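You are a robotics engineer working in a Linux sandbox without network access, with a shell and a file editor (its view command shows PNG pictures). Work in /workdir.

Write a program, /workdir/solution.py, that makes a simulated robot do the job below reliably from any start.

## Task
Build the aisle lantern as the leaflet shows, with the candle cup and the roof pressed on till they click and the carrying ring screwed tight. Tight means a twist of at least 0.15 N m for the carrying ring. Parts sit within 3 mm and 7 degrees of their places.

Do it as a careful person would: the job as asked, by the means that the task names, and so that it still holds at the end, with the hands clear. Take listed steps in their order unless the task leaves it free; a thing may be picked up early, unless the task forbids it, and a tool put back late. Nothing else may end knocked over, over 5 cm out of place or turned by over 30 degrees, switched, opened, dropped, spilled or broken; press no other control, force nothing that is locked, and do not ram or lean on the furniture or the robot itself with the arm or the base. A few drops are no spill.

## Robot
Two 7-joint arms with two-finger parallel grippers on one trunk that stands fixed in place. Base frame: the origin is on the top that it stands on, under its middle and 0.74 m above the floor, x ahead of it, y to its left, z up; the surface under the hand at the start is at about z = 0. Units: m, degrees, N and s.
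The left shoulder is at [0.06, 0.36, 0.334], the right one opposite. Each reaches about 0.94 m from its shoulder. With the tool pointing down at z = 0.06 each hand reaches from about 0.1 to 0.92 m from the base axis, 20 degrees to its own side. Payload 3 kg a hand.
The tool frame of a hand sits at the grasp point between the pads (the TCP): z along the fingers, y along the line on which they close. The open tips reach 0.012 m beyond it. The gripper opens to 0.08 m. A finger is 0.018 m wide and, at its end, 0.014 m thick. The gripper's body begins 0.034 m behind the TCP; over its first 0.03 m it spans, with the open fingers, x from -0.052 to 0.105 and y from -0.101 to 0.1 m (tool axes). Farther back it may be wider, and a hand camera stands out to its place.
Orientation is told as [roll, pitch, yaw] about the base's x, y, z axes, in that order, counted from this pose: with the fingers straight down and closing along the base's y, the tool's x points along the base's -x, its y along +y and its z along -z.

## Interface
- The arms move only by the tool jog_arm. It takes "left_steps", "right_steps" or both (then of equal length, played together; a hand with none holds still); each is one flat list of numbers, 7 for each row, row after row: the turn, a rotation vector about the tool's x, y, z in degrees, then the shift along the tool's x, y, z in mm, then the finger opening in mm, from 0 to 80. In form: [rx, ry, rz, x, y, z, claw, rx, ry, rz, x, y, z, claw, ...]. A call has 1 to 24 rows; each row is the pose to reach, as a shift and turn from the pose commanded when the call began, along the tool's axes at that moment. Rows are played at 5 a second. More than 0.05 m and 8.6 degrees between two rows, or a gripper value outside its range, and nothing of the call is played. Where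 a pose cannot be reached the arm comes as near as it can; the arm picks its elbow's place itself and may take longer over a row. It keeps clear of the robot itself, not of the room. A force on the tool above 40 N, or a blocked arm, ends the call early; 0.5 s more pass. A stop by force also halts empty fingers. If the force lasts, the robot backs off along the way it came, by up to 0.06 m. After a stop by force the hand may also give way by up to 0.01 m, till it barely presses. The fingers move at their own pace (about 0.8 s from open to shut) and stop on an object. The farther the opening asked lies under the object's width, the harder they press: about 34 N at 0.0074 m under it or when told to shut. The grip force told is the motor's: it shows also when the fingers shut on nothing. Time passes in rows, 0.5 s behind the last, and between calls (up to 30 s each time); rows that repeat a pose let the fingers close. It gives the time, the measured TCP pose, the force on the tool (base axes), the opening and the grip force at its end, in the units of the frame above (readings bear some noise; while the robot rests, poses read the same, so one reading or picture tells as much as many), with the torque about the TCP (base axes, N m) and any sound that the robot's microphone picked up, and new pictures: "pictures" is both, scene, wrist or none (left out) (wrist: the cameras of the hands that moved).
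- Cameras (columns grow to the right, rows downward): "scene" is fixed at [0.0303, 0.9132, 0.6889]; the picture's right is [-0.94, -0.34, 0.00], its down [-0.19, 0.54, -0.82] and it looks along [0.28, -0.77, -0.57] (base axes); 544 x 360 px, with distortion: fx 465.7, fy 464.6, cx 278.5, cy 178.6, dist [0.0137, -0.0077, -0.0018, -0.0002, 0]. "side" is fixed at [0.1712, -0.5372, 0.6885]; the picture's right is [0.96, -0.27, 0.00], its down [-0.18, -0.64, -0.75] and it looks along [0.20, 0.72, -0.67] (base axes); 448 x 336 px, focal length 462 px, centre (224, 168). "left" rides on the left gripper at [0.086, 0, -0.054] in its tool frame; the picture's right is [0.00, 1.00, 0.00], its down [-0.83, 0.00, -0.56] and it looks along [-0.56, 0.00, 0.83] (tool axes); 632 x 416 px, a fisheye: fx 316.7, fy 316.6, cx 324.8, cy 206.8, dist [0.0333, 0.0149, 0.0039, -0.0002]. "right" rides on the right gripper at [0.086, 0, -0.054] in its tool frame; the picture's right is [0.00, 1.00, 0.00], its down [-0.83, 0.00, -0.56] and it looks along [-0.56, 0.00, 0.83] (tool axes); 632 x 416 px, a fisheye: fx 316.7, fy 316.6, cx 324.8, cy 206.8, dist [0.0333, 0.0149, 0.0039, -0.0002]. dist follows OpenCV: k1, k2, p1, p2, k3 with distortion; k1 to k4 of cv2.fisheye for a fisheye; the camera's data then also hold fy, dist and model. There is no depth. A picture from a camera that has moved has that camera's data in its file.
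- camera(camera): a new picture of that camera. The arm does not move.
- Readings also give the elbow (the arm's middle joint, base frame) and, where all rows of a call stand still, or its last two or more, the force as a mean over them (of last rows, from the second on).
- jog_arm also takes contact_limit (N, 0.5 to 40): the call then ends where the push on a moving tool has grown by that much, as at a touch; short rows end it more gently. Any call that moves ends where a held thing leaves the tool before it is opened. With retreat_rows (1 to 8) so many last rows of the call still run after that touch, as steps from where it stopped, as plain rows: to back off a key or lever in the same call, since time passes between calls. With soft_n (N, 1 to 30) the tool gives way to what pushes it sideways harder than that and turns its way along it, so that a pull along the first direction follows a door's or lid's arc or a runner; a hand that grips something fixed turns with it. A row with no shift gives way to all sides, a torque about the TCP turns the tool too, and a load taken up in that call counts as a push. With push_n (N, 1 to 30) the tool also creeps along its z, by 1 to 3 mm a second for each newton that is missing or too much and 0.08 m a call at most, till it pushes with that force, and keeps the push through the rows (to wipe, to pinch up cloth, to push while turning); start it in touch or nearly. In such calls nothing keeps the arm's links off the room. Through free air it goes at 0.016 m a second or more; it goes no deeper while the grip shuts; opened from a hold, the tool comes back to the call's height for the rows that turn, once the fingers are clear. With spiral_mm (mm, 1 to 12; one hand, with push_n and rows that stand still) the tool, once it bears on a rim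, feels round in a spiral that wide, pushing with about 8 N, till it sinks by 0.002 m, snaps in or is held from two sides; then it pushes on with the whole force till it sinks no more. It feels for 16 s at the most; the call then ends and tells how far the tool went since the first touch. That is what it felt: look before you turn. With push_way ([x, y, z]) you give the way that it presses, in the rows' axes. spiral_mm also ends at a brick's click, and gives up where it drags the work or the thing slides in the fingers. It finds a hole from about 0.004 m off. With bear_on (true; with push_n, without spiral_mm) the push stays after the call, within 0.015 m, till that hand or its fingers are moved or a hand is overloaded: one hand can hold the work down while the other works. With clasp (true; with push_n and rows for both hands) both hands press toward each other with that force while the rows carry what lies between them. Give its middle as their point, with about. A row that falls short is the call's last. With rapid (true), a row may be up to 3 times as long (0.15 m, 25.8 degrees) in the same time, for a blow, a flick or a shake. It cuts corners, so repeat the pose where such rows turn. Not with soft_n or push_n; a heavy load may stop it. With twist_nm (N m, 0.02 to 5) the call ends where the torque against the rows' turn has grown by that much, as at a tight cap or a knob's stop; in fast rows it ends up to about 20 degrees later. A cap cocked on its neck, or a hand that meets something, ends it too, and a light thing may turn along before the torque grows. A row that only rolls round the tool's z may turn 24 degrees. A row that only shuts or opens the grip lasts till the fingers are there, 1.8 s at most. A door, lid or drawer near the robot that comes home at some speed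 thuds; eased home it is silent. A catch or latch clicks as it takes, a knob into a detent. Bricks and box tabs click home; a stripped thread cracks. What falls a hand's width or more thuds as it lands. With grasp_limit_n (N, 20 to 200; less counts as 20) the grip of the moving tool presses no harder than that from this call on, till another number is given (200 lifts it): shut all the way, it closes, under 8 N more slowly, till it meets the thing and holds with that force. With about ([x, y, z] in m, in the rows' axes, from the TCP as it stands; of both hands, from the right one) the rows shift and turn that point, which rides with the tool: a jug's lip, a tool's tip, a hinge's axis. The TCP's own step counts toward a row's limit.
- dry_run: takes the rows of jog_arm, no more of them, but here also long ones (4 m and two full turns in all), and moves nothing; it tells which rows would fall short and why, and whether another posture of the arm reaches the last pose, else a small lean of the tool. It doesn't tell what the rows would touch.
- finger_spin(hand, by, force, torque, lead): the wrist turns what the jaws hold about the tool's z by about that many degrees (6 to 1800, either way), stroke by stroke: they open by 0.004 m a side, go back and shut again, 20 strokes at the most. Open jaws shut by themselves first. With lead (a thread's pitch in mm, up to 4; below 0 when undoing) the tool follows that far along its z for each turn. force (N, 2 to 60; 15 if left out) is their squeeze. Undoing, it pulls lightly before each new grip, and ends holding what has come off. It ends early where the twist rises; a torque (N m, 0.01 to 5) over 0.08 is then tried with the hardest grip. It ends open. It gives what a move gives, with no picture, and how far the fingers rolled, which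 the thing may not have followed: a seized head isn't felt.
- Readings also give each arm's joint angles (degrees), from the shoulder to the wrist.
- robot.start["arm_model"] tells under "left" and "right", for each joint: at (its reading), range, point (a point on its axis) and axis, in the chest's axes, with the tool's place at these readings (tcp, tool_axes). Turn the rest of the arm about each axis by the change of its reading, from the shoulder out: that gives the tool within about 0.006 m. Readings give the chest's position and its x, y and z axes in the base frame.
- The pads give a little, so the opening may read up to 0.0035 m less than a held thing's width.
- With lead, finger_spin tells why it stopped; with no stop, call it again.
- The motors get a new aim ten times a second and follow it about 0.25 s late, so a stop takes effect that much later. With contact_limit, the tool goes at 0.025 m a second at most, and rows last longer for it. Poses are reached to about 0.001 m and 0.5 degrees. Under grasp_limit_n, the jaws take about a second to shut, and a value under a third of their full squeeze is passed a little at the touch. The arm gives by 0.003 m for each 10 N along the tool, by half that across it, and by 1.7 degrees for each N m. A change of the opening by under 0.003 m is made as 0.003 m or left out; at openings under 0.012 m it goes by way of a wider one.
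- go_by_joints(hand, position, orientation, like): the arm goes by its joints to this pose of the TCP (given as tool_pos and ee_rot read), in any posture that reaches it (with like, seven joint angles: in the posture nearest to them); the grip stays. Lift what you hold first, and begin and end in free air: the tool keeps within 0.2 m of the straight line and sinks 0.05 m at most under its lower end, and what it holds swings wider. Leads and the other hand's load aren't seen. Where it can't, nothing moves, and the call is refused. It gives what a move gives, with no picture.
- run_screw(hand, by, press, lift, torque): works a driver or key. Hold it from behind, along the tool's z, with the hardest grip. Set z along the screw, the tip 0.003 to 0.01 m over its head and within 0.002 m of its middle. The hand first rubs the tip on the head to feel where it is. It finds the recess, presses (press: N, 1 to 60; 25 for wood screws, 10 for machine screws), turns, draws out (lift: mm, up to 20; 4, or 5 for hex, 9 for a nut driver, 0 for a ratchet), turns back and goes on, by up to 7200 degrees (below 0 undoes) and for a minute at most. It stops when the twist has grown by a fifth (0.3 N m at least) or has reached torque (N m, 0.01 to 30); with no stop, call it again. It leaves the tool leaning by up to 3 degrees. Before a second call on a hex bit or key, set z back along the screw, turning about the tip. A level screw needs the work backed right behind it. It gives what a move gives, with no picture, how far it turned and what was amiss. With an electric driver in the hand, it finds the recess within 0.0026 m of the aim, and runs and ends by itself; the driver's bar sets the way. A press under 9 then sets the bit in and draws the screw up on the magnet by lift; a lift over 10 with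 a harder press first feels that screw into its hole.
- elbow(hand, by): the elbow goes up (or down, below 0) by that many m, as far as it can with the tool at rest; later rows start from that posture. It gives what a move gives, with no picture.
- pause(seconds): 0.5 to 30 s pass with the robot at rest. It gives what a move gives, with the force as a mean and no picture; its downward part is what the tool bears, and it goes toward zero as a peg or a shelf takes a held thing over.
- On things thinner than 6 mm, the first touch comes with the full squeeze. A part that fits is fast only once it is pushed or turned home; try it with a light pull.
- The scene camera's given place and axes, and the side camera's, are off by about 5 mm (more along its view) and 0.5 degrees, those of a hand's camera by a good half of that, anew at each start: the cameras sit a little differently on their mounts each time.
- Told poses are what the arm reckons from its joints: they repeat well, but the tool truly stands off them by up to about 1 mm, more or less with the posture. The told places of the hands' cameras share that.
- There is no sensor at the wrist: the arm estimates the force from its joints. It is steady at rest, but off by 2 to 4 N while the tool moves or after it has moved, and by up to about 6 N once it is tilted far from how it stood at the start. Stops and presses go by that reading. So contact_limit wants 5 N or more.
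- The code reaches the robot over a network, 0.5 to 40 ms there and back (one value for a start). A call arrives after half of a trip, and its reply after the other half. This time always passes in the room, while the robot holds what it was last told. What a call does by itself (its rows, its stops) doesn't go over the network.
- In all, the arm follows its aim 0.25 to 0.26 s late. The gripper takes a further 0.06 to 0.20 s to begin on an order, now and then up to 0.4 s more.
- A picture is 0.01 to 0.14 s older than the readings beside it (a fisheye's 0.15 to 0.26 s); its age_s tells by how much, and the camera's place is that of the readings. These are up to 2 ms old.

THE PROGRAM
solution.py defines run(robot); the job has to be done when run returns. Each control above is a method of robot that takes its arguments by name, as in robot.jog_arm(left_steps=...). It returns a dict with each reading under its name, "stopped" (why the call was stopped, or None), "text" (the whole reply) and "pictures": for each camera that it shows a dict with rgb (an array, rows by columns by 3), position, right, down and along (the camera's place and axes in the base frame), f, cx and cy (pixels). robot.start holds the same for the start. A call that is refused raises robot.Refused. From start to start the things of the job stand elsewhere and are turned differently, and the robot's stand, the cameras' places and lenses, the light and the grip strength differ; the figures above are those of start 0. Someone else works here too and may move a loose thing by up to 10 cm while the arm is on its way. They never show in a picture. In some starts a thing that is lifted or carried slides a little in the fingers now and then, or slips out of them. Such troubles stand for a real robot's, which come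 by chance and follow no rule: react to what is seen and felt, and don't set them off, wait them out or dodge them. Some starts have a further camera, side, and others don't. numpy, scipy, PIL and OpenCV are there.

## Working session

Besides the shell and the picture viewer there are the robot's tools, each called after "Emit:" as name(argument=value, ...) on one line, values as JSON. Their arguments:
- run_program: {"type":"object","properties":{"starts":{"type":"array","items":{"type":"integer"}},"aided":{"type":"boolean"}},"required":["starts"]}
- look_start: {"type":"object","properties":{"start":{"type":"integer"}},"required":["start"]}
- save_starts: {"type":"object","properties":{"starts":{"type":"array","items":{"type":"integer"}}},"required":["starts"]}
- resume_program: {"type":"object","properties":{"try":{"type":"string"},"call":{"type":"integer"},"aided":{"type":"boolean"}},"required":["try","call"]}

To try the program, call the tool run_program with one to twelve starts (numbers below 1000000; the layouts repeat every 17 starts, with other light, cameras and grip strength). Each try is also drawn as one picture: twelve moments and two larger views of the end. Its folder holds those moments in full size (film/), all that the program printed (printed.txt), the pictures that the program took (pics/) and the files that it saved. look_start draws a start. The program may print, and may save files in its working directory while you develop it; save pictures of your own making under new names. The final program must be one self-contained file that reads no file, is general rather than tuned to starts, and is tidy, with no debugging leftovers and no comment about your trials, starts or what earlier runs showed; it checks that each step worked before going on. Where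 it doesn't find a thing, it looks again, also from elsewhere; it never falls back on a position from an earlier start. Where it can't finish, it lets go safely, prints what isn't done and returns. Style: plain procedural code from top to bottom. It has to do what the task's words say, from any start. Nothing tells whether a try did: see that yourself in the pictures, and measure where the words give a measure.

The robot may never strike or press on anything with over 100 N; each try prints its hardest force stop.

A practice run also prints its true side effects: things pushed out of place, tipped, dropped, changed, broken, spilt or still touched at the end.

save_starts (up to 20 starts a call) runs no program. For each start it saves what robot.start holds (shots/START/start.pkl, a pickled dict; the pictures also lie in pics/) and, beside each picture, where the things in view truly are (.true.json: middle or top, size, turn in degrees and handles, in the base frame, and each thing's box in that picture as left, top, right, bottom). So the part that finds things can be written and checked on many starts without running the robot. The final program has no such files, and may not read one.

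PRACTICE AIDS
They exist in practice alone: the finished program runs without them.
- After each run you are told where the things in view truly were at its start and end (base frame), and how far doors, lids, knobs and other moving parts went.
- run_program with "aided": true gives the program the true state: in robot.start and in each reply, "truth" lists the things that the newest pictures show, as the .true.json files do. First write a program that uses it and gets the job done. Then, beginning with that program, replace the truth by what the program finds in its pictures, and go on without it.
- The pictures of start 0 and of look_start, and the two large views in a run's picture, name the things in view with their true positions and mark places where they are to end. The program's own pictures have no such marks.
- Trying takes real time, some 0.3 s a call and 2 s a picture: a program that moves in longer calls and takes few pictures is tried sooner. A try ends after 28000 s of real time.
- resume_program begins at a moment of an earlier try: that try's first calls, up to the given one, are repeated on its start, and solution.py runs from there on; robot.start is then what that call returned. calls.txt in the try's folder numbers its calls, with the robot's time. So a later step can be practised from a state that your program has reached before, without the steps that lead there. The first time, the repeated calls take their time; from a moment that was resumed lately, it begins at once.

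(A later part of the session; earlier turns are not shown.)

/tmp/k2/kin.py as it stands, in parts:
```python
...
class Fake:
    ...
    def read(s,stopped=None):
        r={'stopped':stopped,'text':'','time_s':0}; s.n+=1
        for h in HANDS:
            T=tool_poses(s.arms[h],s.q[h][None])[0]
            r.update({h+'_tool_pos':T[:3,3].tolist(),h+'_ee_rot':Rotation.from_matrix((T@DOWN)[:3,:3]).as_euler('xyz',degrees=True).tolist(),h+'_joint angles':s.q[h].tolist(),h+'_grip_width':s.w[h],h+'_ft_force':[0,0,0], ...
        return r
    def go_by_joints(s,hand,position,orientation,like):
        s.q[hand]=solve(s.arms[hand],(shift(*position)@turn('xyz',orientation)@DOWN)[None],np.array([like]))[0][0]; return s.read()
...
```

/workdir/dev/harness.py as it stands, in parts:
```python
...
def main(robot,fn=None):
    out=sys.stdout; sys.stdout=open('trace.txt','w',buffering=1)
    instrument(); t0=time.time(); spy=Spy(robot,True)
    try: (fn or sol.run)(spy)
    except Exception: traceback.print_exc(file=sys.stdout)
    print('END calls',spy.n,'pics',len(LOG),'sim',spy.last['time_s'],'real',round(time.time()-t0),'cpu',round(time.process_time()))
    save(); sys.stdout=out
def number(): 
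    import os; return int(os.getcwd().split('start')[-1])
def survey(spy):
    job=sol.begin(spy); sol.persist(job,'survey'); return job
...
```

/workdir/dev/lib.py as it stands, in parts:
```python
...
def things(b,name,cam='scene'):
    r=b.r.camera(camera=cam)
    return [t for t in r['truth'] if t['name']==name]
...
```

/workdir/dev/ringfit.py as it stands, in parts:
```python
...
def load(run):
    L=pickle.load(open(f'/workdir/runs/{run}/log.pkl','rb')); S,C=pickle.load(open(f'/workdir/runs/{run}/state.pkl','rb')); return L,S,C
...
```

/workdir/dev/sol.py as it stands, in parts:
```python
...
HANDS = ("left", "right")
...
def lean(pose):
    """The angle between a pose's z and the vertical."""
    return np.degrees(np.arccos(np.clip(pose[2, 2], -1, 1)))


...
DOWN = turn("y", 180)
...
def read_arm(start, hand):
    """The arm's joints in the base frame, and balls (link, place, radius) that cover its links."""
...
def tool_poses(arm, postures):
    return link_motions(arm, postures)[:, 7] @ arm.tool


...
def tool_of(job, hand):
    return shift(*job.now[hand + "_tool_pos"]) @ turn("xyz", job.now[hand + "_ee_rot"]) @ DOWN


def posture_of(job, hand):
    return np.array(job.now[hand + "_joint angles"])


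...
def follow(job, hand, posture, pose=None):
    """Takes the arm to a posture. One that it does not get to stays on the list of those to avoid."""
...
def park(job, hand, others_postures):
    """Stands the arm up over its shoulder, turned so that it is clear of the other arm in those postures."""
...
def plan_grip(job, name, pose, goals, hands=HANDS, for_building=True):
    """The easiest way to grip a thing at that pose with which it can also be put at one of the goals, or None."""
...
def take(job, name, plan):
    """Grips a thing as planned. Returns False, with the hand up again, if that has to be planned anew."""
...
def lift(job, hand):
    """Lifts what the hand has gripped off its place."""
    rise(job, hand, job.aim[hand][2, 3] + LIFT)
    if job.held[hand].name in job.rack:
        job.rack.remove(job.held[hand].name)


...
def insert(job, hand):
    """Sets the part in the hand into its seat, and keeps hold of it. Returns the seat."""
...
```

```bash
cd /workdir/dev; export OMP_NUM_THREADS=1; cat calls.py; python3 calls.py 035_start118 330 400 | cut -c1-230; ls -d ../runs/*_start{16,33,50,67,84,101}
```

```text
import sys,pickle,numpy as np
S,C=pickle.load(open(f'/workdir/runs/{sys.argv[1]}/state.pkl','rb'))
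a,b=int(sys.argv[2]),int(sys.argv[3]); full=len(sys.argv)>4
for i in range(a,min(b,len(C))+1):
    tag,n,k,r=C[i-1]
    if n in('camera',): continue
    h=k.get('hand') or ('left' if 'left_steps' in k else 'right' if 'right_steps' in k else None)
    if h is None: continue
    st=k.get(h+'_steps'); o={x:(np.round(y,2).tolist() if isinstance(y,list) else y) for x,y in k.items() if 'steps' not in x and x not in('hand','position','orientation','like')}
    print(i,tag,n[:3],h[0],f't{r["time_s"]:.1f}',(len(st)//7,np.round(st[-7:],1).tolist()) if st else '',o,r[h+'_tool_pos'],r[h+'_ee_rot'],'F',r[h+'_ft_force'],'T',r[h+'_ft_torque'],'w',r[h+'_grip_width'],[l[:60] for l in r['text'].split('\n') if l.startswith('heard')],(r['stopped'] or '')[:60])
    if full: print(r['text'])
330 ins hood jog r t585.4 (6, [-0.0, 0.0, -0.0, -0.0, 0.0, 8.0, 0.0]) {'contact_limit': 7} [0.2158, 0.1341, 0.2361] [-0.2, 0.0, -163.7] F [-0.1, 0.0, -0.3] T [0.01, -0.15, 0.03] w 0.0518 [] 
331 ins hood jog r t586.9 (2, [0.0, 0.0, -0.0, -0.1, 0.1, 19.5, 0.0]) {'contact_limit': 7} [0.2159, 0.1341, 0.2172] [-0.2, 0.0, -163.7] F [-0.5, 0.7, -0.5] T [-0.03, -0.04, 0.06] w 0.0518 [] 
334 hood jog r t589.4 (1, [0.0, 0.0, 0.0, 0.0, 0.0, 0.0, 72.0]) {} [0.2159, 0.1342, 0.2172] [-0.2, 0.0, -164.2] F [0.1, 1.0, 0.4] T [-0.09, -0.02, 0.0] w 0.0718 [] 
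335 hood jog r t590.9 (5, [-0.0, 0.0, -0.0, 0.4, -0.3, -80.0, 72.0]) {} [0.2159, 0.1337, 0.2967] [-0.2, 0.0, -164.2] F [0.1, 0.3, -0.6] T [-0.02, 0.03, -0.12] w 0.0718 [] 
336 take ring jog r t610.7 (1, [0.0, 0.0, 0.0, 0.0, 0.0, 0.0, 68.0]) {} [0.2158, 0.1337, 0.2966] [-0.2, 0.0, -164.2] F [0.3, 0.3, -0.7] T [-0.03, 0.03, -0.12] w 0.0679 [] 
337 take ring go_ r t616.3  {} [0.4139, 0.122, 0.3872] [-17.5, 52.6, -170.5] F [-0.5, -0.7, -1.3] T [0.09, -0.18, -0.13] w 0.0679 [] 
338 take ring go_ r t618.8  {} [0.4074, -0.1014, 0.2975] [-0.8, 33.2, -139.9] F [0.2, -1.0, -2.7] T [0.17, -0.03, -0.01] w 0.0679 [] 
339 take ring go_ r t620.9  {} [0.1158, -0.0596, 0.1556] [0.2, 14.9, -88.6] F [0.0, 1.4, 0.0] T [-0.08, 0.05, -0.01] w 0.0679 [] 
342 take ring jog r t629.4 (4, [-0.3, 0.0, 1.2, -25.6, -1.3, 97.8, 68.0]) {'contact_limit': 10} [0.1147, -0.0586, 0.0552] [0.2, 15.3, -90.2] F [0.3, 0.5, -0.1] T [0.06, -0.02, -0.02] w 0.0679 [] 
345 take ring jog r t633.7 (2, [-0.1, 0.0, 0.5, -10.8, -0.2, 37.4, 68.0]) {'contact_limit': 8} [0.1145, -0.0597, 0.0161] [0.1, 15.2, -90.7] F [0.7, 1.0, -0.5] T [0.06, 0.18, -0.09] w 0.0679 [] 
346 take ring jog r t634.9 (1, [0.0, 0.0, 0.0, 0.0, 0.0, 0.0, 0.0]) {'grasp_limit_n': 200} [0.1145, -0.0598, 0.016] [0.1, 15.2, -90.7] F [0.9, 1.1, -0.5] T [0.02, 0.19, -0.08] w 0.0272 [] 
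347  jog r t637.6 (9, [0.0, 0.0, -0.0, 36.2, 0.0, -135.2, 0.0]) {} [0.1146, -0.0596, 0.1559] [-0.2, 15.1, -90.7] F [-0.9, -0.8, -2.1] T [0.26, -0.02, -0.06] w 0.0272 [] 
350 put ring go_ r t642.3  {} [0.1818, -0.1401, 0.1596] [-2.5, 11.8, -108.3] F [-0.9, -1.2, -0.4] T [0.2, -0.01, -0.05] w 0.0272 [] 
351  jog l t643.0 (1, [0.0, 0.0, 0.0, 0.0, 0.0, 0.0, 56.0]) {} [0.2387, 0.2568, 0.8268] [-0.2, 0.0, 13.7] F [0.6, 0.6, -1.7] T [-0.11, 0.02, 0.07] w 0.0556 [] 
352  jog r t644.3 (9, [0.0, -0.0, -0.0, 30.5, -6.9, -147.0, 0.0]) {} [0.1814, -0.1395, 0.2141] [-2.5, 11.9, -108.2] F [0.0, 0.2, -0.1] T [0.06, 0.03, -0.08] w 0.0272 [] 
355 put ring go_ r t647.6  {} [0.166, -0.071, 0.2462] [-17.1, 21.0, -139.8] F [-0.1, 1.0, -2.5] T [-0.03, -0.06, -0.04] w 0.0272 [] 
356  jog l t648.4 (1, [0.0, 0.0, 0.0, 0.0, 0.0, 0.0, 56.0]) {} [0.2386, 0.2569, 0.8268] [-0.2, 0.0, 13.7] F [0.7, 0.8, -1.9] T [-0.13, 0.03, 0.08] w 0.0556 [] 
357  jog r t649.7 (5, [-0.0, 0.0, 0.0, 23.0, -17.4, -57.3, 0.0]) {} [0.1664, -0.0701, 0.2954] [-16.9, 21.3, -139.8] F [-0.5, 0.7, -1.9] T [0.01, -0.12, -0.18] w 0.0272 [] 
360  jog l t651.9 (1, [0.0, 0.0, 0.0, 0.0, 0.0, 0.0, 56.0]) {} [0.2386, 0.257, 0.8268] [-0.2, 0.0, 13.7] F [0.1, 1.0, -2.3] T [-0.12, -0.05, 0.07] w 0.0556 [] 
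361  jog r t652.6 (2, [-0.0, -0.0, 0.0, 5.3, -4.0, -13.0, 0.0]) {} [0.1665, -0.0704, 0.2962] [-17.0, 21.3, -139.9] F [1.0, 0.8, -1.6] T [0.05, 0.06, -0.1] w 0.0272 [] 
364  jog l t655.0 (1, [0.0, 0.0, 0.0, 0.0, 0.0, 0.0, 56.0]) {} [0.2386, 0.257, 0.8268] [-0.2, 0.0, 13.7] F [0.2, 1.1, -2.3] T [-0.13, -0.05, 0.06] w 0.0556 [] 
365  jog r t655.7 (2, [-0.0, -0.0, -0.0, 5.0, -3.8, -12.3, 0.0]) {} [0.1665, -0.0691, 0.2979] [-17.4, 21.6, -140.1] F [-1.5, 0.5, -2.4] T [0.12, -0.2, -0.15] w 0.0272 [] 
368  jog l t658.1 (1, [0.0, 0.0, 0.0, 0.0, 0.0, 0.0, 56.0]) {} [0.2386, 0.257, 0.8268] [-0.2, 0.0, 13.7] F [0.0, 1.0, -2.4] T [-0.13, -0.06, 0.07] w 0.0556 [] 
369  jog r t658.8 (2, [-0.0, 0.0, 0.0, 4.5, -3.4, -10.7, 0.0]) {} [0.1664, -0.0691, 0.2992] [-17.4, 21.6, -140.0] F [-0.3, 1.3, -1.8] T [0.01, -0.15, -0.06] w 0.0272 [] 
372  jog l t661.1 (1, [0.0, 0.0, 0.0, 0.0, 0.0, 0.0, 56.0]) {} [0.2386, 0.257, 0.8268] [-0.2, 0.0, 13.7] F [0.0, 1.0, -2.4] T [-0.13, -0.06, 0.07] w 0.0556 [] 
373  jog r t661.8 (2, [-0.0, -0.0, -0.0, 4.0, -3.0, -9.6, 0.0]) {} [0.1662, -0.0694, 0.3006] [-17.4, 22.2, -140.1] F [1.8, 0.2, -2.4] T [0.19, 0.11, -0.04] w 0.0272 [] 
376  jog l t664.1 (1, [0.0, 0.0, 0.0, 0.0, 0.0, 0.0, 56.0]) {} [0.2386, 0.257, 0.8268] [-0.2, 0.0, 13.7] F [0.5, 1.1, -2.2] T [-0.15, -0.01, 0.08] w 0.0556 [] 
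377  jog r t664.9 (2, [0.0, 0.0, 0.0, 3.6, -2.6, -8.3, 0.0]) {} [0.1662, -0.0685, 0.3021] [-17.5, 22.3, -140.1] F [-0.7, 0.7, -2.5] T [0.21, -0.15, -0.11] w 0.0272 [] 
380  jog l t667.3 (1, [0.0, 0.0, 0.0, 0.0, 0.0, 0.0, 56.0]) {} [0.2386, 0.2569, 0.8268] [-0.2, 0.0, 13.7] F [0.5, 1.1, -2.2] T [-0.15, -0.01, 0.08] w 0.0556 [] 
381  jog r t668.0 (2, [-0.0, 0.0, -0.0, 3.0, -2.2, -7.0, 0.0]) {} [0.1661, -0.0686, 0.3031] [-17.9, 22.5, -140.3] F [0.2, 0.7, -2.0] T [0.08, -0.02, -0.01] w 0.0272 [] 
384  jog l t670.8 (1, [0.0, 0.0, 0.0, 0.0, 0.0, 0.0, 56.0]) {} [0.2386, 0.257, 0.8268] [-0.2, 0.0, 13.7] F [0.4, 1.1, -2.1] T [-0.15, 0.0, 0.09] w 0.0556 [] 
385  jog r t671.5 (2, [-0.0, -0.0, -0.0, 2.6, -2.0, -6.1, 0.0]) {} [0.1663, -0.0676, 0.305] [-17.9, 22.6, -140.2] F [0.7, 0.4, -4.1] T [0.22, 0.03, -0.03] w 0.0272 [] 
388  jog l t673.9 (1, [0.0, 0.0, 0.0, 0.0, 0.0, 0.0, 56.0]) {} [0.2386, 0.257, 0.8268] [-0.2, 0.0, 13.7] F [0.5, 1.2, -2.2] T [-0.16, -0.01, 0.08] w 0.0556 [] 
389  jog r t675.0 (2, [0.0, 0.0, -0.0, 1.9, -1.4, -4.4, 0.0]) {} [0.1661, -0.0672, 0.3074] [-18.3, 22.8, -140.4] F [1.4, 0.4, -3.4] T [0.28, 0.0, -0.05] w 0.0272 [] 
390  jog l t675.7 (1, [0.0, 0.0, 0.0, 0.0, 0.0, 0.0, 56.0]) {} [0.2386, 0.2569, 0.8268] [-0.2, 0.0, 13.7] F [0.7, 1.2, -2.0] T [-0.15, 0.02, 0.08] w 0.0556 [] 
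391  jog l t676.4 (1, [0.0, 0.0, 0.0, 0.0, 0.0, 0.0, 56.0]) {} [0.2386, 0.2569, 0.8268] [-0.2, 0.0, 13.7] F [0.7, 1.2, -2.0] T [-0.15, 0.02, 0.09] w 0.0556 [] 
394  jog r t690.0 (9, [0.0, 0.0, -0.0, -119.1, 88.0, 272.3, 0.0]) {'contact_limit': 6} [0.1671, -0.0675, 0.0312] [-16.5, 22.1, -139.9] F [2.9, 1.8, -3.8] T [-0.09, 0.4, -0.32] w 0.0272 [] stopped in row 8 (right hand): the force o
395  jog r t690.6 (1, [0.0, 0.0, 0.0, 0.0, 0.0, 0.0, 68.0]) {} [0.164, -0.0663, 0.0344] [-16.4, 22.3, -139.5] F [-6.7, 7.2, 12.5] T [-0.74, -0.48, -0.13] w 0.0657 [] stopped in row 1 (right hand): the force on the tool passed 
396  jog l t691.9 (1, [0.0, 0.0, 0.0, 0.0, 0.0, 0.0, 56.0]) {} [0.2384, 0.2573, 0.8268] [-0.2, 0.0, 13.7] F [-0.2, 0.2, -0.2] T [0.0, -0.11, 0.25] w 0.0556 [] 
397  jog r t693.4 (1, [0.0, 0.0, 0.0, 0.0, 0.0, 0.0, 68.0]) {} [0.1661, -0.0669, 0.0324] [-16.3, 22.4, -139.4] F [-1.8, 0.6, 4.4] T [-0.04, -0.1, -0.14] w 0.067 [] 
398  jog r t696.8 (15, [0.0, 0.0, -0.0, 104.6, -72.0, -244.6, 68.0]) {} [0.1681, -0.069, 0.3018] [-16.9, 22.6, -139.7] F [1.6, 0.0, -1.9] T [0.13, 0.09, 0.01] w 0.0673 [] 
../runs/019_start16
../runs/024_start33
../runs/027_start84
../runs/034_start101ls: cannot access '../runs/*_start50': No such file or directory
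ls: cannot access '../runs/*_start67': No such file or directory
```

View /workdir/runs/035_start118/film.png

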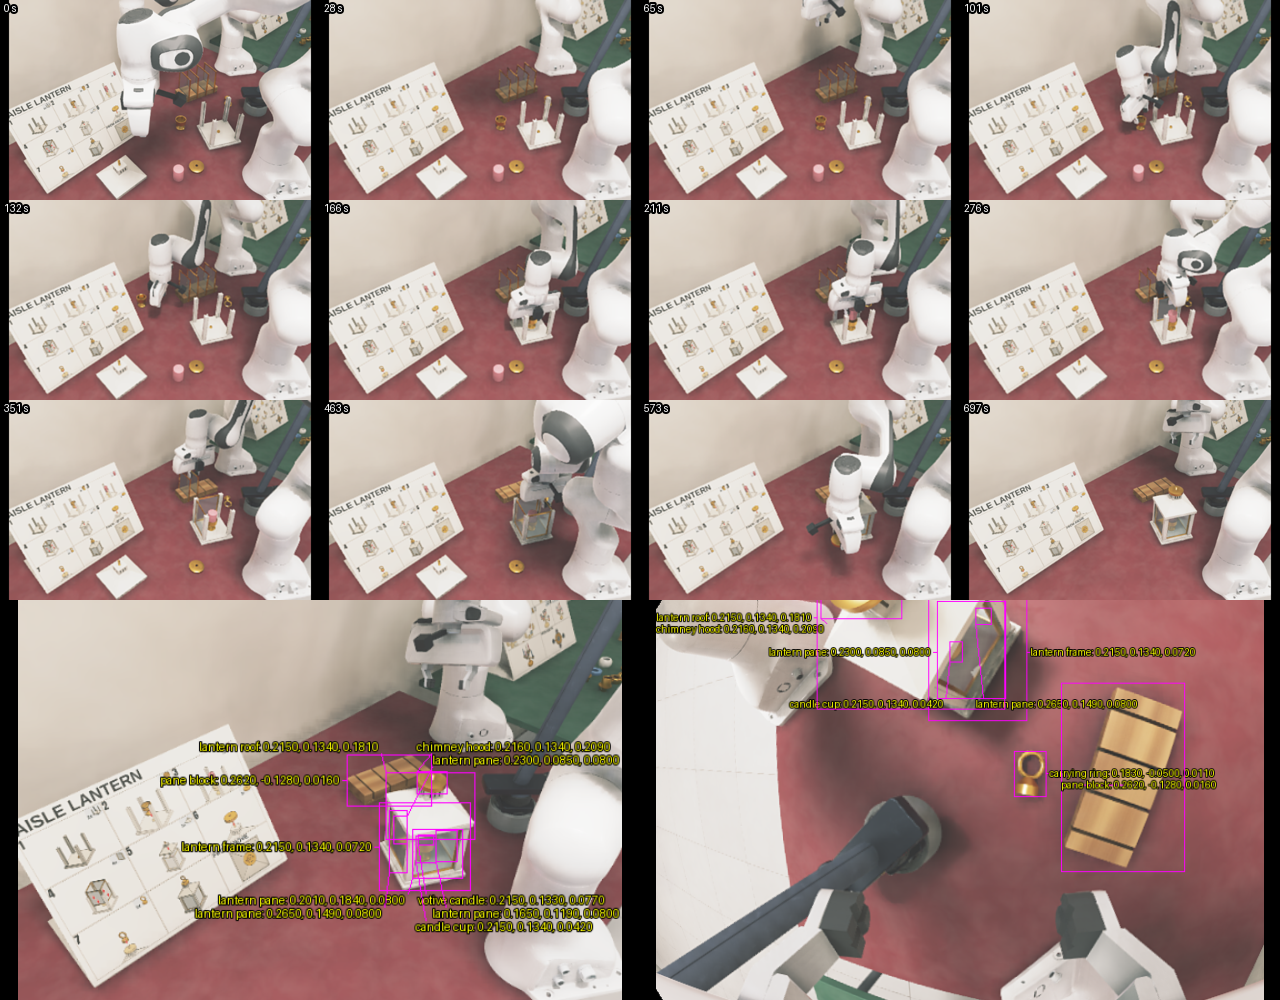

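```bash
cd /workdir/dev; export OMP_NUM_THREADS=1; cat > t_tmp.py <<'E'
from ringfit import *
L,S,C=load('035_start118')
for i in list(range(336,362)):
    tag,n,k,r=C[i-1]
    if n in('camera','pause') or 'left_steps' in k: continue
    print(i,tag,n[:3],np.round(r['right_joint angles']),'like',np.round(k.get('like',[])),r['right_tool_pos'],r['right_elbow'])
st=pickle.load(open('/workdir/shots/16/start.pkl','rb')); a=read_arm(st,'right'); print(a.low,a.high,a.points[:2])
E
python3 t_tmp.py; cd ..; grep -h -A1 "refused\]" runs/03[45]_*/trace.txt runs/02[78]_*/trace.txt | grep refused | cut -c1-200; sed -n 345,362p runs/035_start118/calls.txt | cut -c1-250; grep -h "ring" runs/034_start101/trace.txt runs/027_start84/trace.txt | head -20
```

```text
336 take ring jog [  63.   -3.   10.  128.    1.   55. -124.] like [] [0.2158, 0.1337, 0.2966] [0.0769, -0.2959, 0.6539]
337 take ring go_ [ 38.  -7.  12. 131. -79.  15. -76.] like [ 40.  -7.  11. 131. -79.  15. -75.] [0.4139, 0.122, 0.3872] [0.0831, -0.3189, 0.6567]
338 take ring go_ [  14.  -10.   14.  134. -157.  -25.  -29.] like [  16.  -10.   13.  134. -159.  -25.  -27.] [0.4074, -0.1014, 0.2975] [0.0761, -0.3351, 0.6591]
339 take ring go_ [   1.  -14.   61.  158. -128.  -24.  -76.] like [   0.  -14.   61.  158. -127.  -24.  -77.] [0.1158, -0.0596, 0.1556] [0.023, -0.288, 0.65]
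342 take ring jog [  32.   16.   32.  155. -144.    2.  -64.] like [] [0.1147, -0.0586, 0.0552] [0.1651, -0.242, 0.62]
345 take ring jog [  31.   25.   32.  153. -147.   10.  -64.] like [] [0.1145, -0.0597, 0.0161] [0.2051, -0.2211, 0.5908]
346 take ring jog [  31.   25.   32.  153. -147.   10.  -64.] like [] [0.1145, -0.0598, 0.016] [0.206, -0.2213, 0.5909]
347  jog [  63.   -4.    9.  152. -164.  -19.  -32.] like [] [0.1146, -0.0596, 0.1559] [0.0751, -0.3029, 0.6551]
350 put ring go_ [  42.  -10.    6.  160. -158.  -22.  -43.] like [  44.  -10.    5.  159. -159.  -23.  -42.] [0.1818, -0.1401, 0.1596] [0.071, -0.3382, 0.6599]
352  jog [  45.  -19.    6.  157. -164.  -33.  -34.] like [] [0.1814, -0.1395, 0.2141] [0.0371, -0.3701, 0.6601]
355 put ring go_ [  38.  -25.   12.  158. -139.  -28.  -27.] like [  40.  -25.   11.  158. -140.  -28.  -25.] [0.166, -0.071, 0.2462] [0.0039, -0.3829, 0.6549]
357  jog [  60.  -28.   -0.  150. -164.  -33.    5.] like [] [0.1664, -0.0701, 0.2954] [0.0241, -0.423, 0.6519]
361  jog [  60.  -28.   -0.  150. -164.  -33.    5.] like [] [0.1665, -0.0704, 0.2962] [0.024, -0.4239, 0.6521]
[-164.  -99. -164.    6. -164.  -33. -209.] [164.  99. 164. 170. 164. 179. 119.] [[ 0.060044 -0.359876  0.3339  ]
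 [ 0.060044 -0.359876  0.3339  ]]
  [refused] go_by_joints left [ 58.  -9. -14.  99. -25.  88. -79.] [0.5  0.08 0.55] from [ 55.  -4. -28. 154. -49.  25. -79.]
  [refused] go_by_joints right [ -33.    7.  102.  123.  -21.   80. -197.] [0.28 0.05 0.3 ] from [   9.   -9.   49.  139.  -11.   64. -134.]
  [refused] go_by_joints right [ -33.    7.  102.  123.  -21.   80. -197.] [0.28 0.05 0.3 ] from [  12.  -17.   45.  134.   -6.   76. -141.]
  [refused] go_by_joints right [ 53.  -9.  -8. 148. -90.   9. -83.] [0.37 0.03 0.26] from [  42.  -10.    6.  160. -158.  -22.  -43.]
  [refused] go_by_joints right [ 68.  -4. -21. 150. -67.  -6. -83.] [0.32 0.07 0.24] from [  38.  -25.   12.  158. -139.  -28.  -27.]
  [refused] go_by_joints right [  45.   -9.    4.  145. -100.   -6.  -53.] [0.3  0.07 0.28] from [  60.  -28.   -0.  150. -164.  -33.    5.]
  [refused] go_by_joints right [ 61.  -9. -12. 146. -93.  -7. -57.] [0.28 0.08 0.29] from [  60.  -28.   -0.  150. -164.  -33.    5.]
  [refused] go_by_joints right [ 79.  -6. -27. 146. -79.  -8. -67.] [0.28 0.1  0.28] from [  60.  -28.   -1.  150. -163.  -33.    4.]
  [refused] go_by_joints right [ 45.  -9.   4. 145. -99.  -6. -53.] [0.3  0.07 0.29] from [  60.  -28.   -1.  150. -163.  -33.    4.]
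  [refused] go_by_joints right [ 61.  -9. -12. 146. -93.  -7. -57.] [0.29 0.08 0.3 ] from [  60.  -29.   -0.  150. -163.  -33.    4.]
  [refused] go_by_joints right [ 79.  -6. -27. 146. -79.  -8. -67.] [0.28 0.1  0.28] from [  60.  -29.   -0.  150. -163.  -33.    5.]
  [refused] go_by_joints right [  46.  -19.    6.  146. -100.  -11.   39.] [0.24 0.08 0.35] from [  60.  -29.   -1.  150. -163.  -33.    4.]
  [refused] go_by_joints right [  58.  -21.   -6.  145. -103.   -8.   41.] [0.26 0.08 0.39] from [  60.  -29.   -0.  150. -163.  -33.    4.]
  [refused] go_by_joints right [  47.  -19.    6.  146. -100.  -11.   39.] [0.24 0.09 0.36] from [  60.  -29.   -1.  150. -163.  -33.    4.]
345 633.7 s jog_arm
346 634.9 s jog_arm
347 637.6 s jog_arm
348 638.6 s pause
349 638.6 s camera
350 642.3 s go_by_joints
351 643.0 s jog_arm
352 644.3 s jog_arm
353 645.5 s pause
354 645.5 s camera
355 647.6 s go_by_joints
356 648.4 s jog_arm
357 649.7 s jog_arm
358 650.9 s pause
359 650.9 s camera
360 651.9 s jog_arm
361 652.6 s jog_arm
362 653.9 s pause
  #68 look l ring moved 2.5 
  #69 look l ring moved 0.9 
take ring left cost 2.7 lean 30 -> True 0.0276 t 662.5
  #72 look r ring moved 12.8 
take ring right cost 0.1 lean 0 -> False 0.0676 t 698.2
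  #73 look r ring moved 1.1 
  #74 look r ring moved 2.1 
take ring right cost 0.0 lean 0 -> True 0.0256 t 713.7
ring: the ring slipped out of the fingers
found again ring
  #79 look r ring moved 2.7 
  #80 look r ring moved 2.9 
  #81 look r ring moved 0.4 
take ring right cost 0.0 lean 0 -> True 0.0256 t 762.4
 ring seen [ 0.    -0.    -0.     0.076 -0.054  0.028]
 ring seen [ 0.     0.    -0.001  0.013  0.001 -0.001]
  #84 look l roof moved 0.9  | ring 
  #85 look l roof moved 0.6  | ring 
  #86 look l roof moved 0.2  | ring 
  #60 look l ring moved 4.6 err(-2.2,-0.2,-1.6;0)
```

```bash
cd /workdir/dev; cat stub.py; cat x_flat2.py | head -30; cat > x_refuse.py <<'E'
import sys; sys.path.insert(0,'/workdir/dev')
import harness,sol,numpy as np
from sol import *
PAIRS=[([42,-10,6,160,-158,-22,-43],[[53,-9,-8,148,-90,9,-83],[44,-10,5,155,-130,-10,-55],[14,-10,14,134,-157,-25,-29],[42,-10,6,135,-158,-22,-43],[42,-10,6,140,-110,10,-43]]),
([38,-25,12,158,-139,-28,-27],[[68,-4,-21,150,-67,-6,-83],[38,-25,12,130,-139,-28,-27]]),
([60,-28,0,150,-161,-30,5],[[45,-9,4,145,-100,-6,-53],[61,-9,-12,146,-93,-7,-57],[46,-19,6,146,-100,-11,39],[58,-21,-6,145,-103,-8,41],[60,-28,0,120,-150,-20,5]]),
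([9,-9,49,139,-11,64,-134],[[-33,7,102,123,-21,80,-197]])]
def go(job,hand,q):
    q=np.array(q,float); aim=tool_poses(job.arms[hand],q[None])[0]
    a=Rotation.from_matrix((aim@DOWN)[:3,:3]).as_euler('xyz',degrees=True); t=job.now['time_s']
    try:
        job.now=job.robot.go_by_joints(hand=hand,position=aim[:3,3].tolist(),orientation=a.tolist(),like=q.tolist())
        job.aim[hand]=tool_of(job,hand); print('   ok',q,np.round(posture_of(job,hand)-q),round(job.now['time_s']-t,1),job.now['stopped']); return True
    except job.robot.Refused as e: print('   NO',q,str(e)); return False
def exp(spy):
    job=harness.survey(spy)
    park(job,'left',np.array([p for p,_ in PAIRS],float))
    for a,bs in PAIRS:
        for b in bs:
            try: follow(job,'right',np.array(a,float))
            except Trouble as t: print('cannot start',t)
            print('from',np.round(posture_of(job,'right')))
            go(job,'right',b)
def run(robot): harness.main(robot,exp)
E
python3 build.py; cp x_refuse.py ../solution.py
```

```text
import sys
sys.path.insert(0,'/workdir/dev')
import harness
def run(robot): harness.main(robot)
import harness,sol,truth,numpy as np
from x_flat import *
def onto_table(job,hand,rng):
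    name=job.held[hand].name; B=job.things['block']
    places=sol.grid_of(B[:2,3],0.2,0.02); room=sol.cKDTree(sol.footprints(job,[name])).query(places)[0]
    room=np.minimum(room,np.min(-places@job.table[:,:2].T-job.table[:,2],axis=1))
    for i in np.argsort(-(np.minimum(room,0.09)-0.2*np.linalg.norm(places-B[:2,3],axis=1)))[:20]:
        a=rng.uniform(0,360); way=turn('z',a)[:3,1]; spot=shift(*places[i])@shift(*-way*0.06)@turn('z',a)@shift(z=0.004)
        plan=sol.best_reach(job,hand,name,sol.alike(name,[spot]),inverse(job.held[hand].in_tool),0.14)
        if plan: break
    sol.travel(job,hand,shift(z=0.14)@plan.tool,plan.postures); sol.move(job,hand,plan.tool)
    c=shift(*plan.pose[:3,3]); tilt=nudged(np.eye(4),np.r_[0,0,0,np.cross([0,0,1],way)*np.radians(8)])
    sol.move(job,hand,c@tilt@inverse(c)@plan.tool)
    job.held.pop(hand); job.things[name]=plan.pose
    T=job.aim[hand]; sol.jog(job,hand,[(difference(T,shift(z=0.0175*i)@T),0.012) for i in (0,0,1,2,3,4,5,6)]); job.now=job.robot.pause(seconds=2)
    sol.lose(job,name,'was dropped on purpose')
def exp(spy):
    harness.LIMIT[0]=1000
    job=harness.survey(spy); n=harness.number(); rng=np.random.default_rng(n); sol.persist(job,'frame')
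    harness.wrap('find_fallen',lambda r,job,name:show(job,name,'FOUND'))
    harness.wrap('drag_pane',None,lambda *a:'drag')
    harness.wrap('scoop',lambda r,job,hand,name:print('scooped',job.now[hand+'_ft_force']))
    insert=sol.insert; count=[0]; first=PANES[n%4]
    def bad_insert(job,hand):
        name=job.held[hand].name
        if name==first and count[0]<1:
            count[0]+=1; B=job.things['block']; others=[p for p in job.rack[1:]]; free=sol.vacant(job,'block',SLOTS)
            if n>=17: onto_table(job,hand,rng)
            if others:
                mid=np.mean([job.things[p][:3,3] for p in others],axis=0); slot=min(free,key=lambda s:np.linalg.norm(s[:3,3]-mid)); way=unit((slot[:3,3]-mid)*[1,1,0])
2082 lines
```

Emit:
run_program(starts=[118])

```text
start 118: the program ran to its end; ended at 122 s after 59 calls; force stops 0; side effects: none; picture: runs/036_start118/film.png
truly, at the start (base frame, m): lantern frame middle [0.188, 0.159, 0.072], turned -74.0 degrees; votive candle middle [0.355, 0.361, 0.026], turned 22.0 degrees; lantern pane middle [0.315, -0.085, 0.07], turned -61.0 degrees; lantern pane middle [0.276, -0.106, 0.07], turned -61.0 degrees; lantern pane middle [0.23, -0.131, 0.07], turned -61.0 degrees; lantern pane middle [0.191, -0.152, 0.07], turned -61.0 degrees; chimney hood middle [0.288, 0.319, 0.006], turned 94.0 degrees; candle cup middle [0.338, 0.115, 0.024], turned -36.0 degrees; lantern roof middle [0.552, 0.359, 0.046], turned -137.0 degrees; carrying ring middle [0.115, -0.038, 0.01], turned 179.0 degrees; leaflet middle [0.708, 0.212, 0.133], turned -135.0 degrees; pane block middle [0.253, -0.119, 0.016], turned -151.0 degrees
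truly, at the end (base frame, m): lantern frame middle [0.188, 0.159, 0.072], turned -74.0 degrees; votive candle middle [0.355, 0.361, 0.026], turned 22.0 degrees; lantern pane middle [0.315, -0.085, 0.07], turned -61.0 degrees; lantern pane middle [0.276, -0.106, 0.07], turned -61.0 degrees; lantern pane middle [0.23, -0.131, 0.07], turned -61.0 degrees; lantern pane middle [0.191, -0.152, 0.07], turned -61.0 degrees; chimney hood middle [0.288, 0.319, 0.006], turned 94.0 degrees; candle cup middle [0.338, 0.115, 0.024], turned -36.0 degrees; lantern roof middle [0.552, 0.359, 0.046], turned -137.0 degrees; carrying ring middle [0.115, -0.038, 0.01], turned 179.0 degrees; pane block middle [0.253, -0.119, 0.016], turned -151.0 degrees
```

```bash
cd /workdir; grep -v "refused\]" runs/036_start118/trace.txt | cut -c1-200
```

```text
from [  42.  -10.    6.  160. -158.  -22.  -43.]
   ok [ 53.  -9.  -8. 148. -90.   9. -83.] [-3.  0.  3. -0.  0. -1.  0.] 2.3 None
from [  36.  -10.   10.  161. -155.  -22.  -48.]
   ok [  44.  -10.    5.  155. -130.  -10.  -55.] [-2.  0.  3. -1. -4. -0.  5.] 1.4 None
from [  40.  -10.    7.  160. -156.  -22.  -45.]
   ok [  14.  -10.   14.  134. -157.  -25.  -29.] [ 0.  0.  0. -0. -1. -0.  1.] 1.7 None
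from [  38.  -10.    9.  160. -156.  -22.  -46.]
   ok [  42.  -10.    6.  135. -158.  -22.  -43.] [-6. -0.  5.  0.  4. -0. -5.] 1.4 None
from [  40.  -10.    7.  160. -157.  -22.  -44.]
   ok [  42.  -10.    6.  140. -110.   10.  -43.] [-2.  0.  2. -0. -1. -0.  1.] 1.8 None
from [  37.  -26.   13.  159. -137.  -28.  -29.]
   ok [ 68.  -4. -21. 150. -67.  -6. -83.] [-1.  0.  1.  0.  0. -0. -1.] 2.4 None
from [  37.  -25.   13.  158. -138.  -28.  -29.]
   ok [  38.  -25.   12.  130. -139.  -28.  -27.] [-3. -0.  2.  0.  2. -1. -2.] 1.6 None
from [  60.  -28.   -0.  150. -161.  -30.    5.]
   ok [  45.   -9.    4.  145. -100.   -6.  -53.] [-0.  0.  0. -1. -2. -0.  2.] 2.1 None
from [  60.  -28.   -0.  150. -161.  -30.    5.]
   ok [ 61.  -9. -12. 146. -93.  -7. -57.] [-2.  0.  2. -0. -2. -0.  2.] 2.3 None
from [  60.  -28.   -0.  150. -161.  -30.    4.]
   ok [  46.  -19.    6.  146. -100.  -11.   39.] [-1.  0.  1. -0. -1. -0.  1.] 2.2 None
from [  59.  -28.    0.  150. -160.  -30.    3.]
   ok [  58.  -21.   -6.  145. -103.   -8.   41.] [ 3. -0. -2.  0.  2.  1. -2.] 2.1 None
from [  60.  -28.    0.  150. -161.  -30.    5.]
   ok [  60.  -28.    0.  120. -150.  -20.    5.] [-2. -0.  1.  0.  4. -1. -4.] 1.6 None
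from [   9.   -9.   49.  139.  -11.   64. -134.]
   ok [ -33.    7.  102.  123.  -21.   80. -197.] [ 4.  3. -4. -0. -2.  1.  2.] 2.1 None
END calls 59 pics 8 sim 122.0 real 118 cpu 19
```

```bash
cd /workdir/dev; python3 - <<'E'
s=open('x_refuse.py').read()
s=s.replace("    park(job,'left'","    plan=plan_grip(job,'ring',job.things['ring'],[],('right',),False) if harness.number()==118 else plan_grip(job,'pane 4',job.things['pane 4'],[],('right',),False)\n    take(job,'ring' if harness.number()==118 else 'pane 4',plan); lift(job,'right')\n    park(job,'left'")
open('x_refuse.py','w').write(s)
E
cp x_refuse.py ../solution.py
```

```text
(no output)
```

Emit:
run_program(starts=[118,101])

```text
start 118: the program ran to its end; ended at 49 s after 31 calls; force stops 0; side effects: none; picture: runs/037_start118/film.png
truly, at the start (base frame, m): lantern frame middle [0.188, 0.159, 0.072], turned -74.0 degrees; votive candle middle [0.355, 0.361, 0.026], turned 22.0 degrees; lantern pane middle [0.315, -0.085, 0.07], turned -61.0 degrees; lantern pane middle [0.276, -0.106, 0.07], turned -61.0 degrees; lantern pane middle [0.23, -0.131, 0.07], turned -61.0 degrees; lantern pane middle [0.191, -0.152, 0.07], turned -61.0 degrees; chimney hood middle [0.288, 0.319, 0.006], turned 94.0 degrees; candle cup middle [0.338, 0.115, 0.024], turned -36.0 degrees; lantern roof middle [0.552, 0.359, 0.046], turned -137.0 degrees; carrying ring middle [0.115, -0.038, 0.01], turned 179.0 degrees; leaflet middle [0.708, 0.212, 0.133], turned -135.0 degrees; pane block middle [0.253, -0.119, 0.016], turned -151.0 degrees
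truly, at the end (base frame, m): lantern frame middle [0.188, 0.159, 0.072], turned -74.0 degrees; votive candle middle [0.355, 0.361, 0.026], turned 22.0 degrees; lantern pane middle [0.315, -0.085, 0.07], turned -61.0 degrees; lantern pane middle [0.276, -0.106, 0.07], turned -61.0 degrees; lantern pane middle [0.23, -0.131, 0.07], turned -61.0 degrees; lantern pane middle [0.191, -0.152, 0.07], turned -61.0 degrees; chimney hood middle [0.288, 0.319, 0.006], turned 94.0 degrees; candle cup middle [0.338, 0.115, 0.024], turned -36.0 degrees; lantern roof middle [0.552, 0.359, 0.046], turned -137.0 degrees; carrying ring middle [0.115, -0.038, 0.01], turned 179.0 degrees; pane block middle [0.253, -0.119, 0.016], turned -151.0 degrees

start 101: the program ran to its end; ended at 117 s after 61 calls; force stops 0; side effects: lantern pane is still touched; picture: runs/037_start101/film.png
truly, at the start (base frame, m): lantern frame middle [0.188, 0.159, 0.072], turned -74.0 degrees; votive candle middle [0.355, 0.361, 0.026], turned 22.0 degrees; lantern pane middle [0.315, -0.085, 0.07], turned -61.0 degrees; lantern pane middle [0.276, -0.107, 0.07], turned -61.0 degrees; lantern pane middle [0.23, -0.131, 0.07], turned -61.0 degrees; lantern pane middle [0.191, -0.152, 0.07], turned -61.0 degrees; chimney hood middle [0.288, 0.319, 0.006], turned 94.0 degrees; candle cup middle [0.338, 0.115, 0.024], turned -36.0 degrees; lantern roof middle [0.552, 0.359, 0.046], turned -137.0 degrees; carrying ring middle [0.115, -0.038, 0.01], turned 179.0 degrees; leaflet middle [0.708, 0.212, 0.133], turned -135.0 degrees
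truly, at the end (base frame, m): lantern frame middle [0.188, 0.159, 0.072], turned -74.0 degrees; votive candle middle [0.355, 0.361, 0.026], turned 22.0 degrees; lantern pane middle [0.246, 0.133, 0.566], turned 4.0 degrees; lantern pane middle [0.276, -0.107, 0.07], turned -61.0 degrees; lantern pane middle [0.23, -0.131, 0.07], turned -61.0 degrees; lantern pane middle [0.191, -0.152, 0.07], turned -61.0 degrees; chimney hood middle [0.288, 0.319, 0.006], turned 94.0 degrees; candle cup middle [0.338, 0.115, 0.024], turned -36.0 degrees; lantern roof middle [0.552, 0.359, 0.046], turned -137.0 degrees; carrying ring middle [0.115, -0.038, 0.01], turned 179.0 degrees
```

```bash
cd /workdir; grep -v "refused\]" runs/037_start118/trace.txt | cut -c1-200;  grep -v "refused\]" runs/037_start101/trace.txt | cut -c1-200
```

```text
Traceback (most recent call last):
  File "/workdir/dev/harness.py", line 78, in main
    try: (fn or sol.run)(spy)
         ~~~~~~~~~~~~~~~^^^^^
  File "solution.py", line 18, in exp
    take(job,'ring' if harness.number()==118 else 'pane 4',plan); lift(job,'right')
    ~~~~^^^^^^^^^^^^^^^^^^^^^^^^^^^^^^^^^^^^^^^^^^^^^^^^^^^^^^^^
  File "/workdir/dev/sol.py", line 1554, in take
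    hand = plan.hand
           ^^^^^^^^^
AttributeError: 'NoneType' object has no attribute 'hand'
END calls 31 pics 8 sim 49.1 real 78 cpu 21
  #8 look r block moved 2.2 
  #9 look r block moved 0.6 
cannot start no clear way for the right arm
from [ 47. -25.   0. 155.   0.  50. -72.]
   ok [ 53.  -9.  -8. 148. -90.   9. -83.] [-6.  0.  6. -0.  0. -1. -0.] 7.7 None
cannot start no clear way for the right arm
from [ 47.  -9.  -2. 148. -90.   8. -83.]
   NO [  44.  -10.    5.  155. -130.  -10.  -55.] it found no way there; nothing moved
cannot start no clear way for the right arm
from [ 47.  -9.  -2. 148. -90.   8. -83.]
   NO [  14.  -10.   14.  134. -157.  -25.  -29.] it found no way there; nothing moved
cannot start no clear way for the right arm
from [ 47.  -9.  -2. 148. -90.   8. -83.]
   NO [  42.  -10.    6.  135. -158.  -22.  -43.] it found no way there; nothing moved
cannot start no clear way for the right arm
from [ 47.  -9.  -2. 148. -90.   8. -83.]
   ok [  42.  -10.    6.  140. -110.   10.  -43.] [-1.  0.  1. -0. -1. -0.  1.] 15.2 None
from [  36.  -25.   13.  158. -138.  -28.  -28.]
   NO [ 68.  -4. -21. 150. -67.  -6. -83.] it found no way there; nothing moved
from [  36.  -25.   13.  158. -138.  -28.  -28.]
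   ok [  38.  -25.   12.  130. -139.  -28.  -27.] [-2. -0.  1.  0.  1. -0. -1.] 1.5 None
from [  60.  -28.    0.  150. -161.  -30.    5.]
   NO [  45.   -9.    4.  145. -100.   -6.  -53.] it found no way there; nothing moved
from [  60.  -28.    0.  150. -161.  -30.    5.]
   NO [ 61.  -9. -12. 146. -93.  -7. -57.] it found no way there; nothing moved
from [  60.  -28.    0.  150. -161.  -30.    5.]
   NO [  46.  -19.    6.  146. -100.  -11.   39.] it found no way there; nothing moved
from [  60.  -28.    0.  150. -161.  -30.    5.]
   NO [  58.  -21.   -6.  145. -103.   -8.   41.] it found no way there; nothing moved
from [  60.  -28.    0.  150. -161.  -30.    5.]
   ok [  60.  -28.    0.  120. -150.  -20.    5.] [-1. -0. -0.  1.  4. -0. -4.] 1.5 None
cannot start the right arm has no way there: it found no way there; nothing moved
from [  59.  -28.   -0.  121. -146.  -20.    0.]
   NO [ -33.    7.  102.  123.  -21.   80. -197.] it found no way there; nothing moved
END calls 51 pics 10 sim 116.9 real 191 cpu 40
```

```bash
cd /workdir/dev; export OMP_NUM_THREADS=1; cat > t_tmp.py <<'E'
from ringfit import *
import glob,re
st=pickle.load(open('/workdir/shots/16/start.pkl','rb')); arms={h:read_arm(st,h) for h in HANDS}
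def feats(h,a,b):
    P=tool_poses(arms[h],np.linspace(a,b,21)); g=P[:,2,:3]
    ang=lambda u,v:np.degrees(np.arccos(np.clip(u@v,-1,1)))
    d0=np.array([ang(x,g[0]) for x in g]); d1=np.array([ang(x,g[-1]) for x in g])
    return np.round([d0[-1],d0.max(),np.minimum(d0,d1).max(),(d0+d1-d0[-1]).max()/2, (min(P[0,2,3],P[-1,2,3])-P[:,2,3].min())*1000,180-lean(P[0]),180-lean(P[-1]),max(180-lean(p) for p in P)])
rows=[]
for d in sorted(glob.glob('/workdir/runs/03[4-7]_*')):
    S,C=pickle.load(open(d+'/state.pkl','rb')); last=None
    for tag,n,k,r in C:
        if n=='go_by_joints' and last is not None:
            h=k['hand']
            if last[h+'_grasp_force']>5:
                a=np.array(last[h+'_joint angles']); b=np.array(r[h+'_joint angles'])
                rows.append((*feats(h,a,b),r['time_s']-last['time_s'],np.abs(b-a).max(),d[-12:],tag))
        if 'left_tool_pos' in r: last=r
    for l in open(d+'/trace.txt'):
        if '[refused]' in l:
            h=l.split()[2]; v=[np.array(x.split(),float) for x in re.findall(r'\[([-\d\. ]+)\]',l)]
            print('NO',feats(h,v[2],v[0]),d[-12:])
print(len(rows))
for r in sorted(rows,key=lambda r:-r[0])[:25]: print('ok',np.round(r[:10]),r[10:])
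print()
for r in sorted(rows,key=lambda r:-r[3])[:15]: print('ok',np.round(r[:10]),r[10:])
E
python3 t_tmp.py
```

```text
NO [ 5.  9.  7.  5.  0. 21. 23. 29.] 035_start112
NO [29. 29. 16.  2.  2. 23. 24. 27.] 035_start118
NO [29. 29. 17.  3. 31. 25. 24. 30.] 035_start118
NO [30. 30. 15.  0.  0. 12. 41. 41.] 035_start118
NO [10. 14.  5.  5.  0. 27. 37. 41.] 035_start118
NO [16. 16.  8.  1.  0. 27. 43. 43.] 035_start118
NO [16. 17.  9.  2.  0. 27. 43. 44.] 035_start118
NO [15. 19.  7.  4.  0. 28. 42. 45.] 035_start118
NO [16. 16.  8.  1.  0. 28. 43. 44.] 035_start118
NO [15. 16.  8.  2.  0. 29. 43. 44.] 035_start118
NO [15. 19.  7.  4.  0. 29. 42. 45.] 035_start118
NO [56. 56. 31.  3.  0. 29. 51. 51.] 035_start118
NO [60. 60. 33.  3.  0. 29. 55. 55.] 035_start118
NO [56. 56. 31.  3.  0. 29. 51. 51.] 035_start118
NO [13. 13.  7.  0.  0. 42. 29. 42.] 037_start101
NO [ 9.  9.  6.  4.  0. 42. 33. 45.] 037_start101
NO [ 9.  9.  5.  3.  0. 42. 35. 45.] 037_start101
NO [10. 14.  5.  5.  0. 27. 37. 41.] 037_start101
NO [13. 13.  7.  1.  0. 31. 43. 44.] 037_start101
NO [13. 14.  7.  2.  0. 31. 43. 44.] 037_start101
NO [56. 56. 30.  2.  0. 31. 51. 51.] 037_start101
NO [60. 60. 32.  3.  0. 31. 55. 55.] 037_start101
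NO [18. 18. 11.  4.  0. 71. 68. 78.] 037_start101
NO [93. 97. 71. 27.  0. 71. 24. 79.] 037_start101
526
ok [ 61.  61.  40.  14.   0.   0.  60.  60.   6. 167.] ('034_start109', 'hand over')
ok [61. 61. 30.  1.  0.  0. 60. 60.  2. 66.] ('035_start115', 'hand over')
ok [ 61.  61.  38.  10.   0.   0.  61.  61.   5. 135.] ('035_start117', 'hand over')
ok [ 61.  61.  38.  11.   0.   0.  61.  61.   5. 141.] ('035_start120', 'hand over')
ok [60. 60. 30.  2.  0.  0. 60. 60.  3. 80.] ('034_start107', 'hand over')
ok [60. 60. 29.  0.  0.  0. 60. 60.  2. 66.] ('035_start111', 'hand over')
ok [59. 59. 29.  1.  0. 15. 49. 49.  3. 34.] ('035_start114', 'put ring')
ok [59. 59. 30.  1.  0. 49. 15. 49.  2. 43.] ('035_start114', 'put ring')
ok [53. 53. 26.  1.  0.  0. 52. 52.  2. 59.] ('034_start104', 'hand over')
ok [ 53.  53.  33.   9.   0.   0.  53.  53.   4. 137.] ('034_start106', 'hand over')
ok [ 53.  53.  33.   9.   0.   0.  53.  53.   4. 135.] ('034_start108', 'hand over')
ok [ 53.  53.  34.  12.   0.   0.  53.  53.   5. 172.] ('/034_start99', 'hand over')
ok [53. 53. 27.  2.  0. 25. 53. 53.  3. 83.] ('035_start112', 'hand over')
ok [53. 53. 25.  1.  0.  0. 53. 53.  2. 58.] ('035_start121', 'hand over')
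ok [ 52.  52.  31.   8.   0.   0.  52.  52.   4. 125.] ('034_start101', 'hand over')
ok [ 52.  52.  33.   9.   0.   0.  52.  52.   5. 140.] ('034_start103', 'hand over')
ok [ 52.  52.  34.  10.   0.   0.  52.  52.   5. 146.] ('034_start105', 'hand over')
ok [52. 52. 26.  2.  0. 24. 52. 52.  3. 81.] ('035_start113', 'hand over')
ok [ 52.  52.  32.   8.   0.   0.  52.  52.   4. 130.] ('035_start114', 'hand over')
ok [ 52.  52.  34.  11.   0.   0.  52.  52.   5. 164.] ('035_start122', 'hand over')
ok [51. 51. 26.  2.  0. 24. 52. 52.  3. 80.] ('034_start110', 'hand over')
ok [51. 51. 26.  0.  0. 51.  0. 51.  2. 31.] ('035_start114', 'ins ring')
ok [50. 50. 24.  0.  0. 15. 61. 61.  4. 78.] ('034_start108', 'put roof')
ok [50. 50. 25.  0.  0. 50.  0. 50.  2. 28.] ('/034_start99', 'ins ring')
ok [50. 50. 25.  0.  0. 50.  0. 50.  2. 28.] ('035_start113', 'ins ring')

ok [  2.  23.  21.  21.   5.  18.  16.  18.   7. 215.] ('034_start106', 'put ring')
ok [ 19.  27.  26.  17.   3.  27.  30.  30.   4. 112.] ('034_start105', 'put cup')
ok [ 61.  61.  40.  14.   0.   0.  60.  60.   6. 167.] ('034_start109', 'hand over')
ok [ 53.  53.  34.  12.   0.   0.  53.  53.   5. 172.] ('/034_start99', 'hand over')
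ok [ 61.  61.  38.  11.   0.   0.  61.  61.   5. 141.] ('035_start120', 'hand over')
ok [ 52.  52.  34.  11.   0.   0.  52.  52.   5. 164.] ('035_start122', 'hand over')
ok [ 52.  52.  34.  10.   0.   0.  52.  52.   5. 146.] ('034_start105', 'hand over')
ok [ 61.  61.  38.  10.   0.   0.  61.  61.   5. 135.] ('035_start117', 'hand over')
ok [ 52.  52.  33.   9.   0.   0.  52.  52.   5. 140.] ('034_start103', 'hand over')
ok [ 53.  53.  33.   9.   0.   0.  53.  53.   4. 137.] ('034_start106', 'hand over')
ok [ 53.  53.  33.   9.   0.   0.  53.  53.   4. 135.] ('034_start108', 'hand over')
ok [ 52.  52.  31.   8.   0.   0.  52.  52.   4. 125.] ('034_start101', 'hand over')
ok [  9.  12.  12.   8.   0.   7.  13.  13.   4. 141.] ('035_start112', 'put ring')
ok [ 52.  52.  32.   8.   0.   0.  52.  52.   4. 130.] ('035_start114', 'hand over')
ok [ 2.  7.  6.  6.  1. 30. 28. 30.  4. 55.] ('034_start108', 'put ring')
```

```bash
cd /workdir/dev; python3 - <<'E'
s=open('x_refuse.py').read()
s=s[:s.index('def exp')]+'''
def exp(spy):
    job=harness.survey(spy)
    plan=plan_grip(job,'cup',job.things['cup'],[],('right',),False)
    take(job,'cup',plan); lift(job,'right')
    park(job,'left',np.array([p for p,_ in PAIRS],float))
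    for a,b in (([9,-9,49,139,-11,64,-134],[-33,7,102,123,-21,80,-197]),([45,-9,4,145,-100,-6,-53],[60,-28,0,150,-161,-30,5]),([60,-28,0,150,-161,-30,5],[45,-9,4,145,-100,-6,-53]),
                ([42,-10,6,150,-158,-22,-43],[53,-9,-8,148,-90,9,-83])):
        a,b=np.array(a,float),np.array(b,float)
        print('to start')
        for q in (a,b):
            first=posture_of(job,'right'); done=0; step=1
            while done<1 and step>0.03:
                if go(job,'right',np.round(first+(q-first)*min(1,done+step),1)): done+=step
                else: step/=2
            print('at',np.round(posture_of(job,'right')),done)
def run(robot): harness.main(robot,exp)
'''
open('x_refuse.py','w').write(s)
E
cp x_refuse.py ../solution.py
```

```text
(no output)
```

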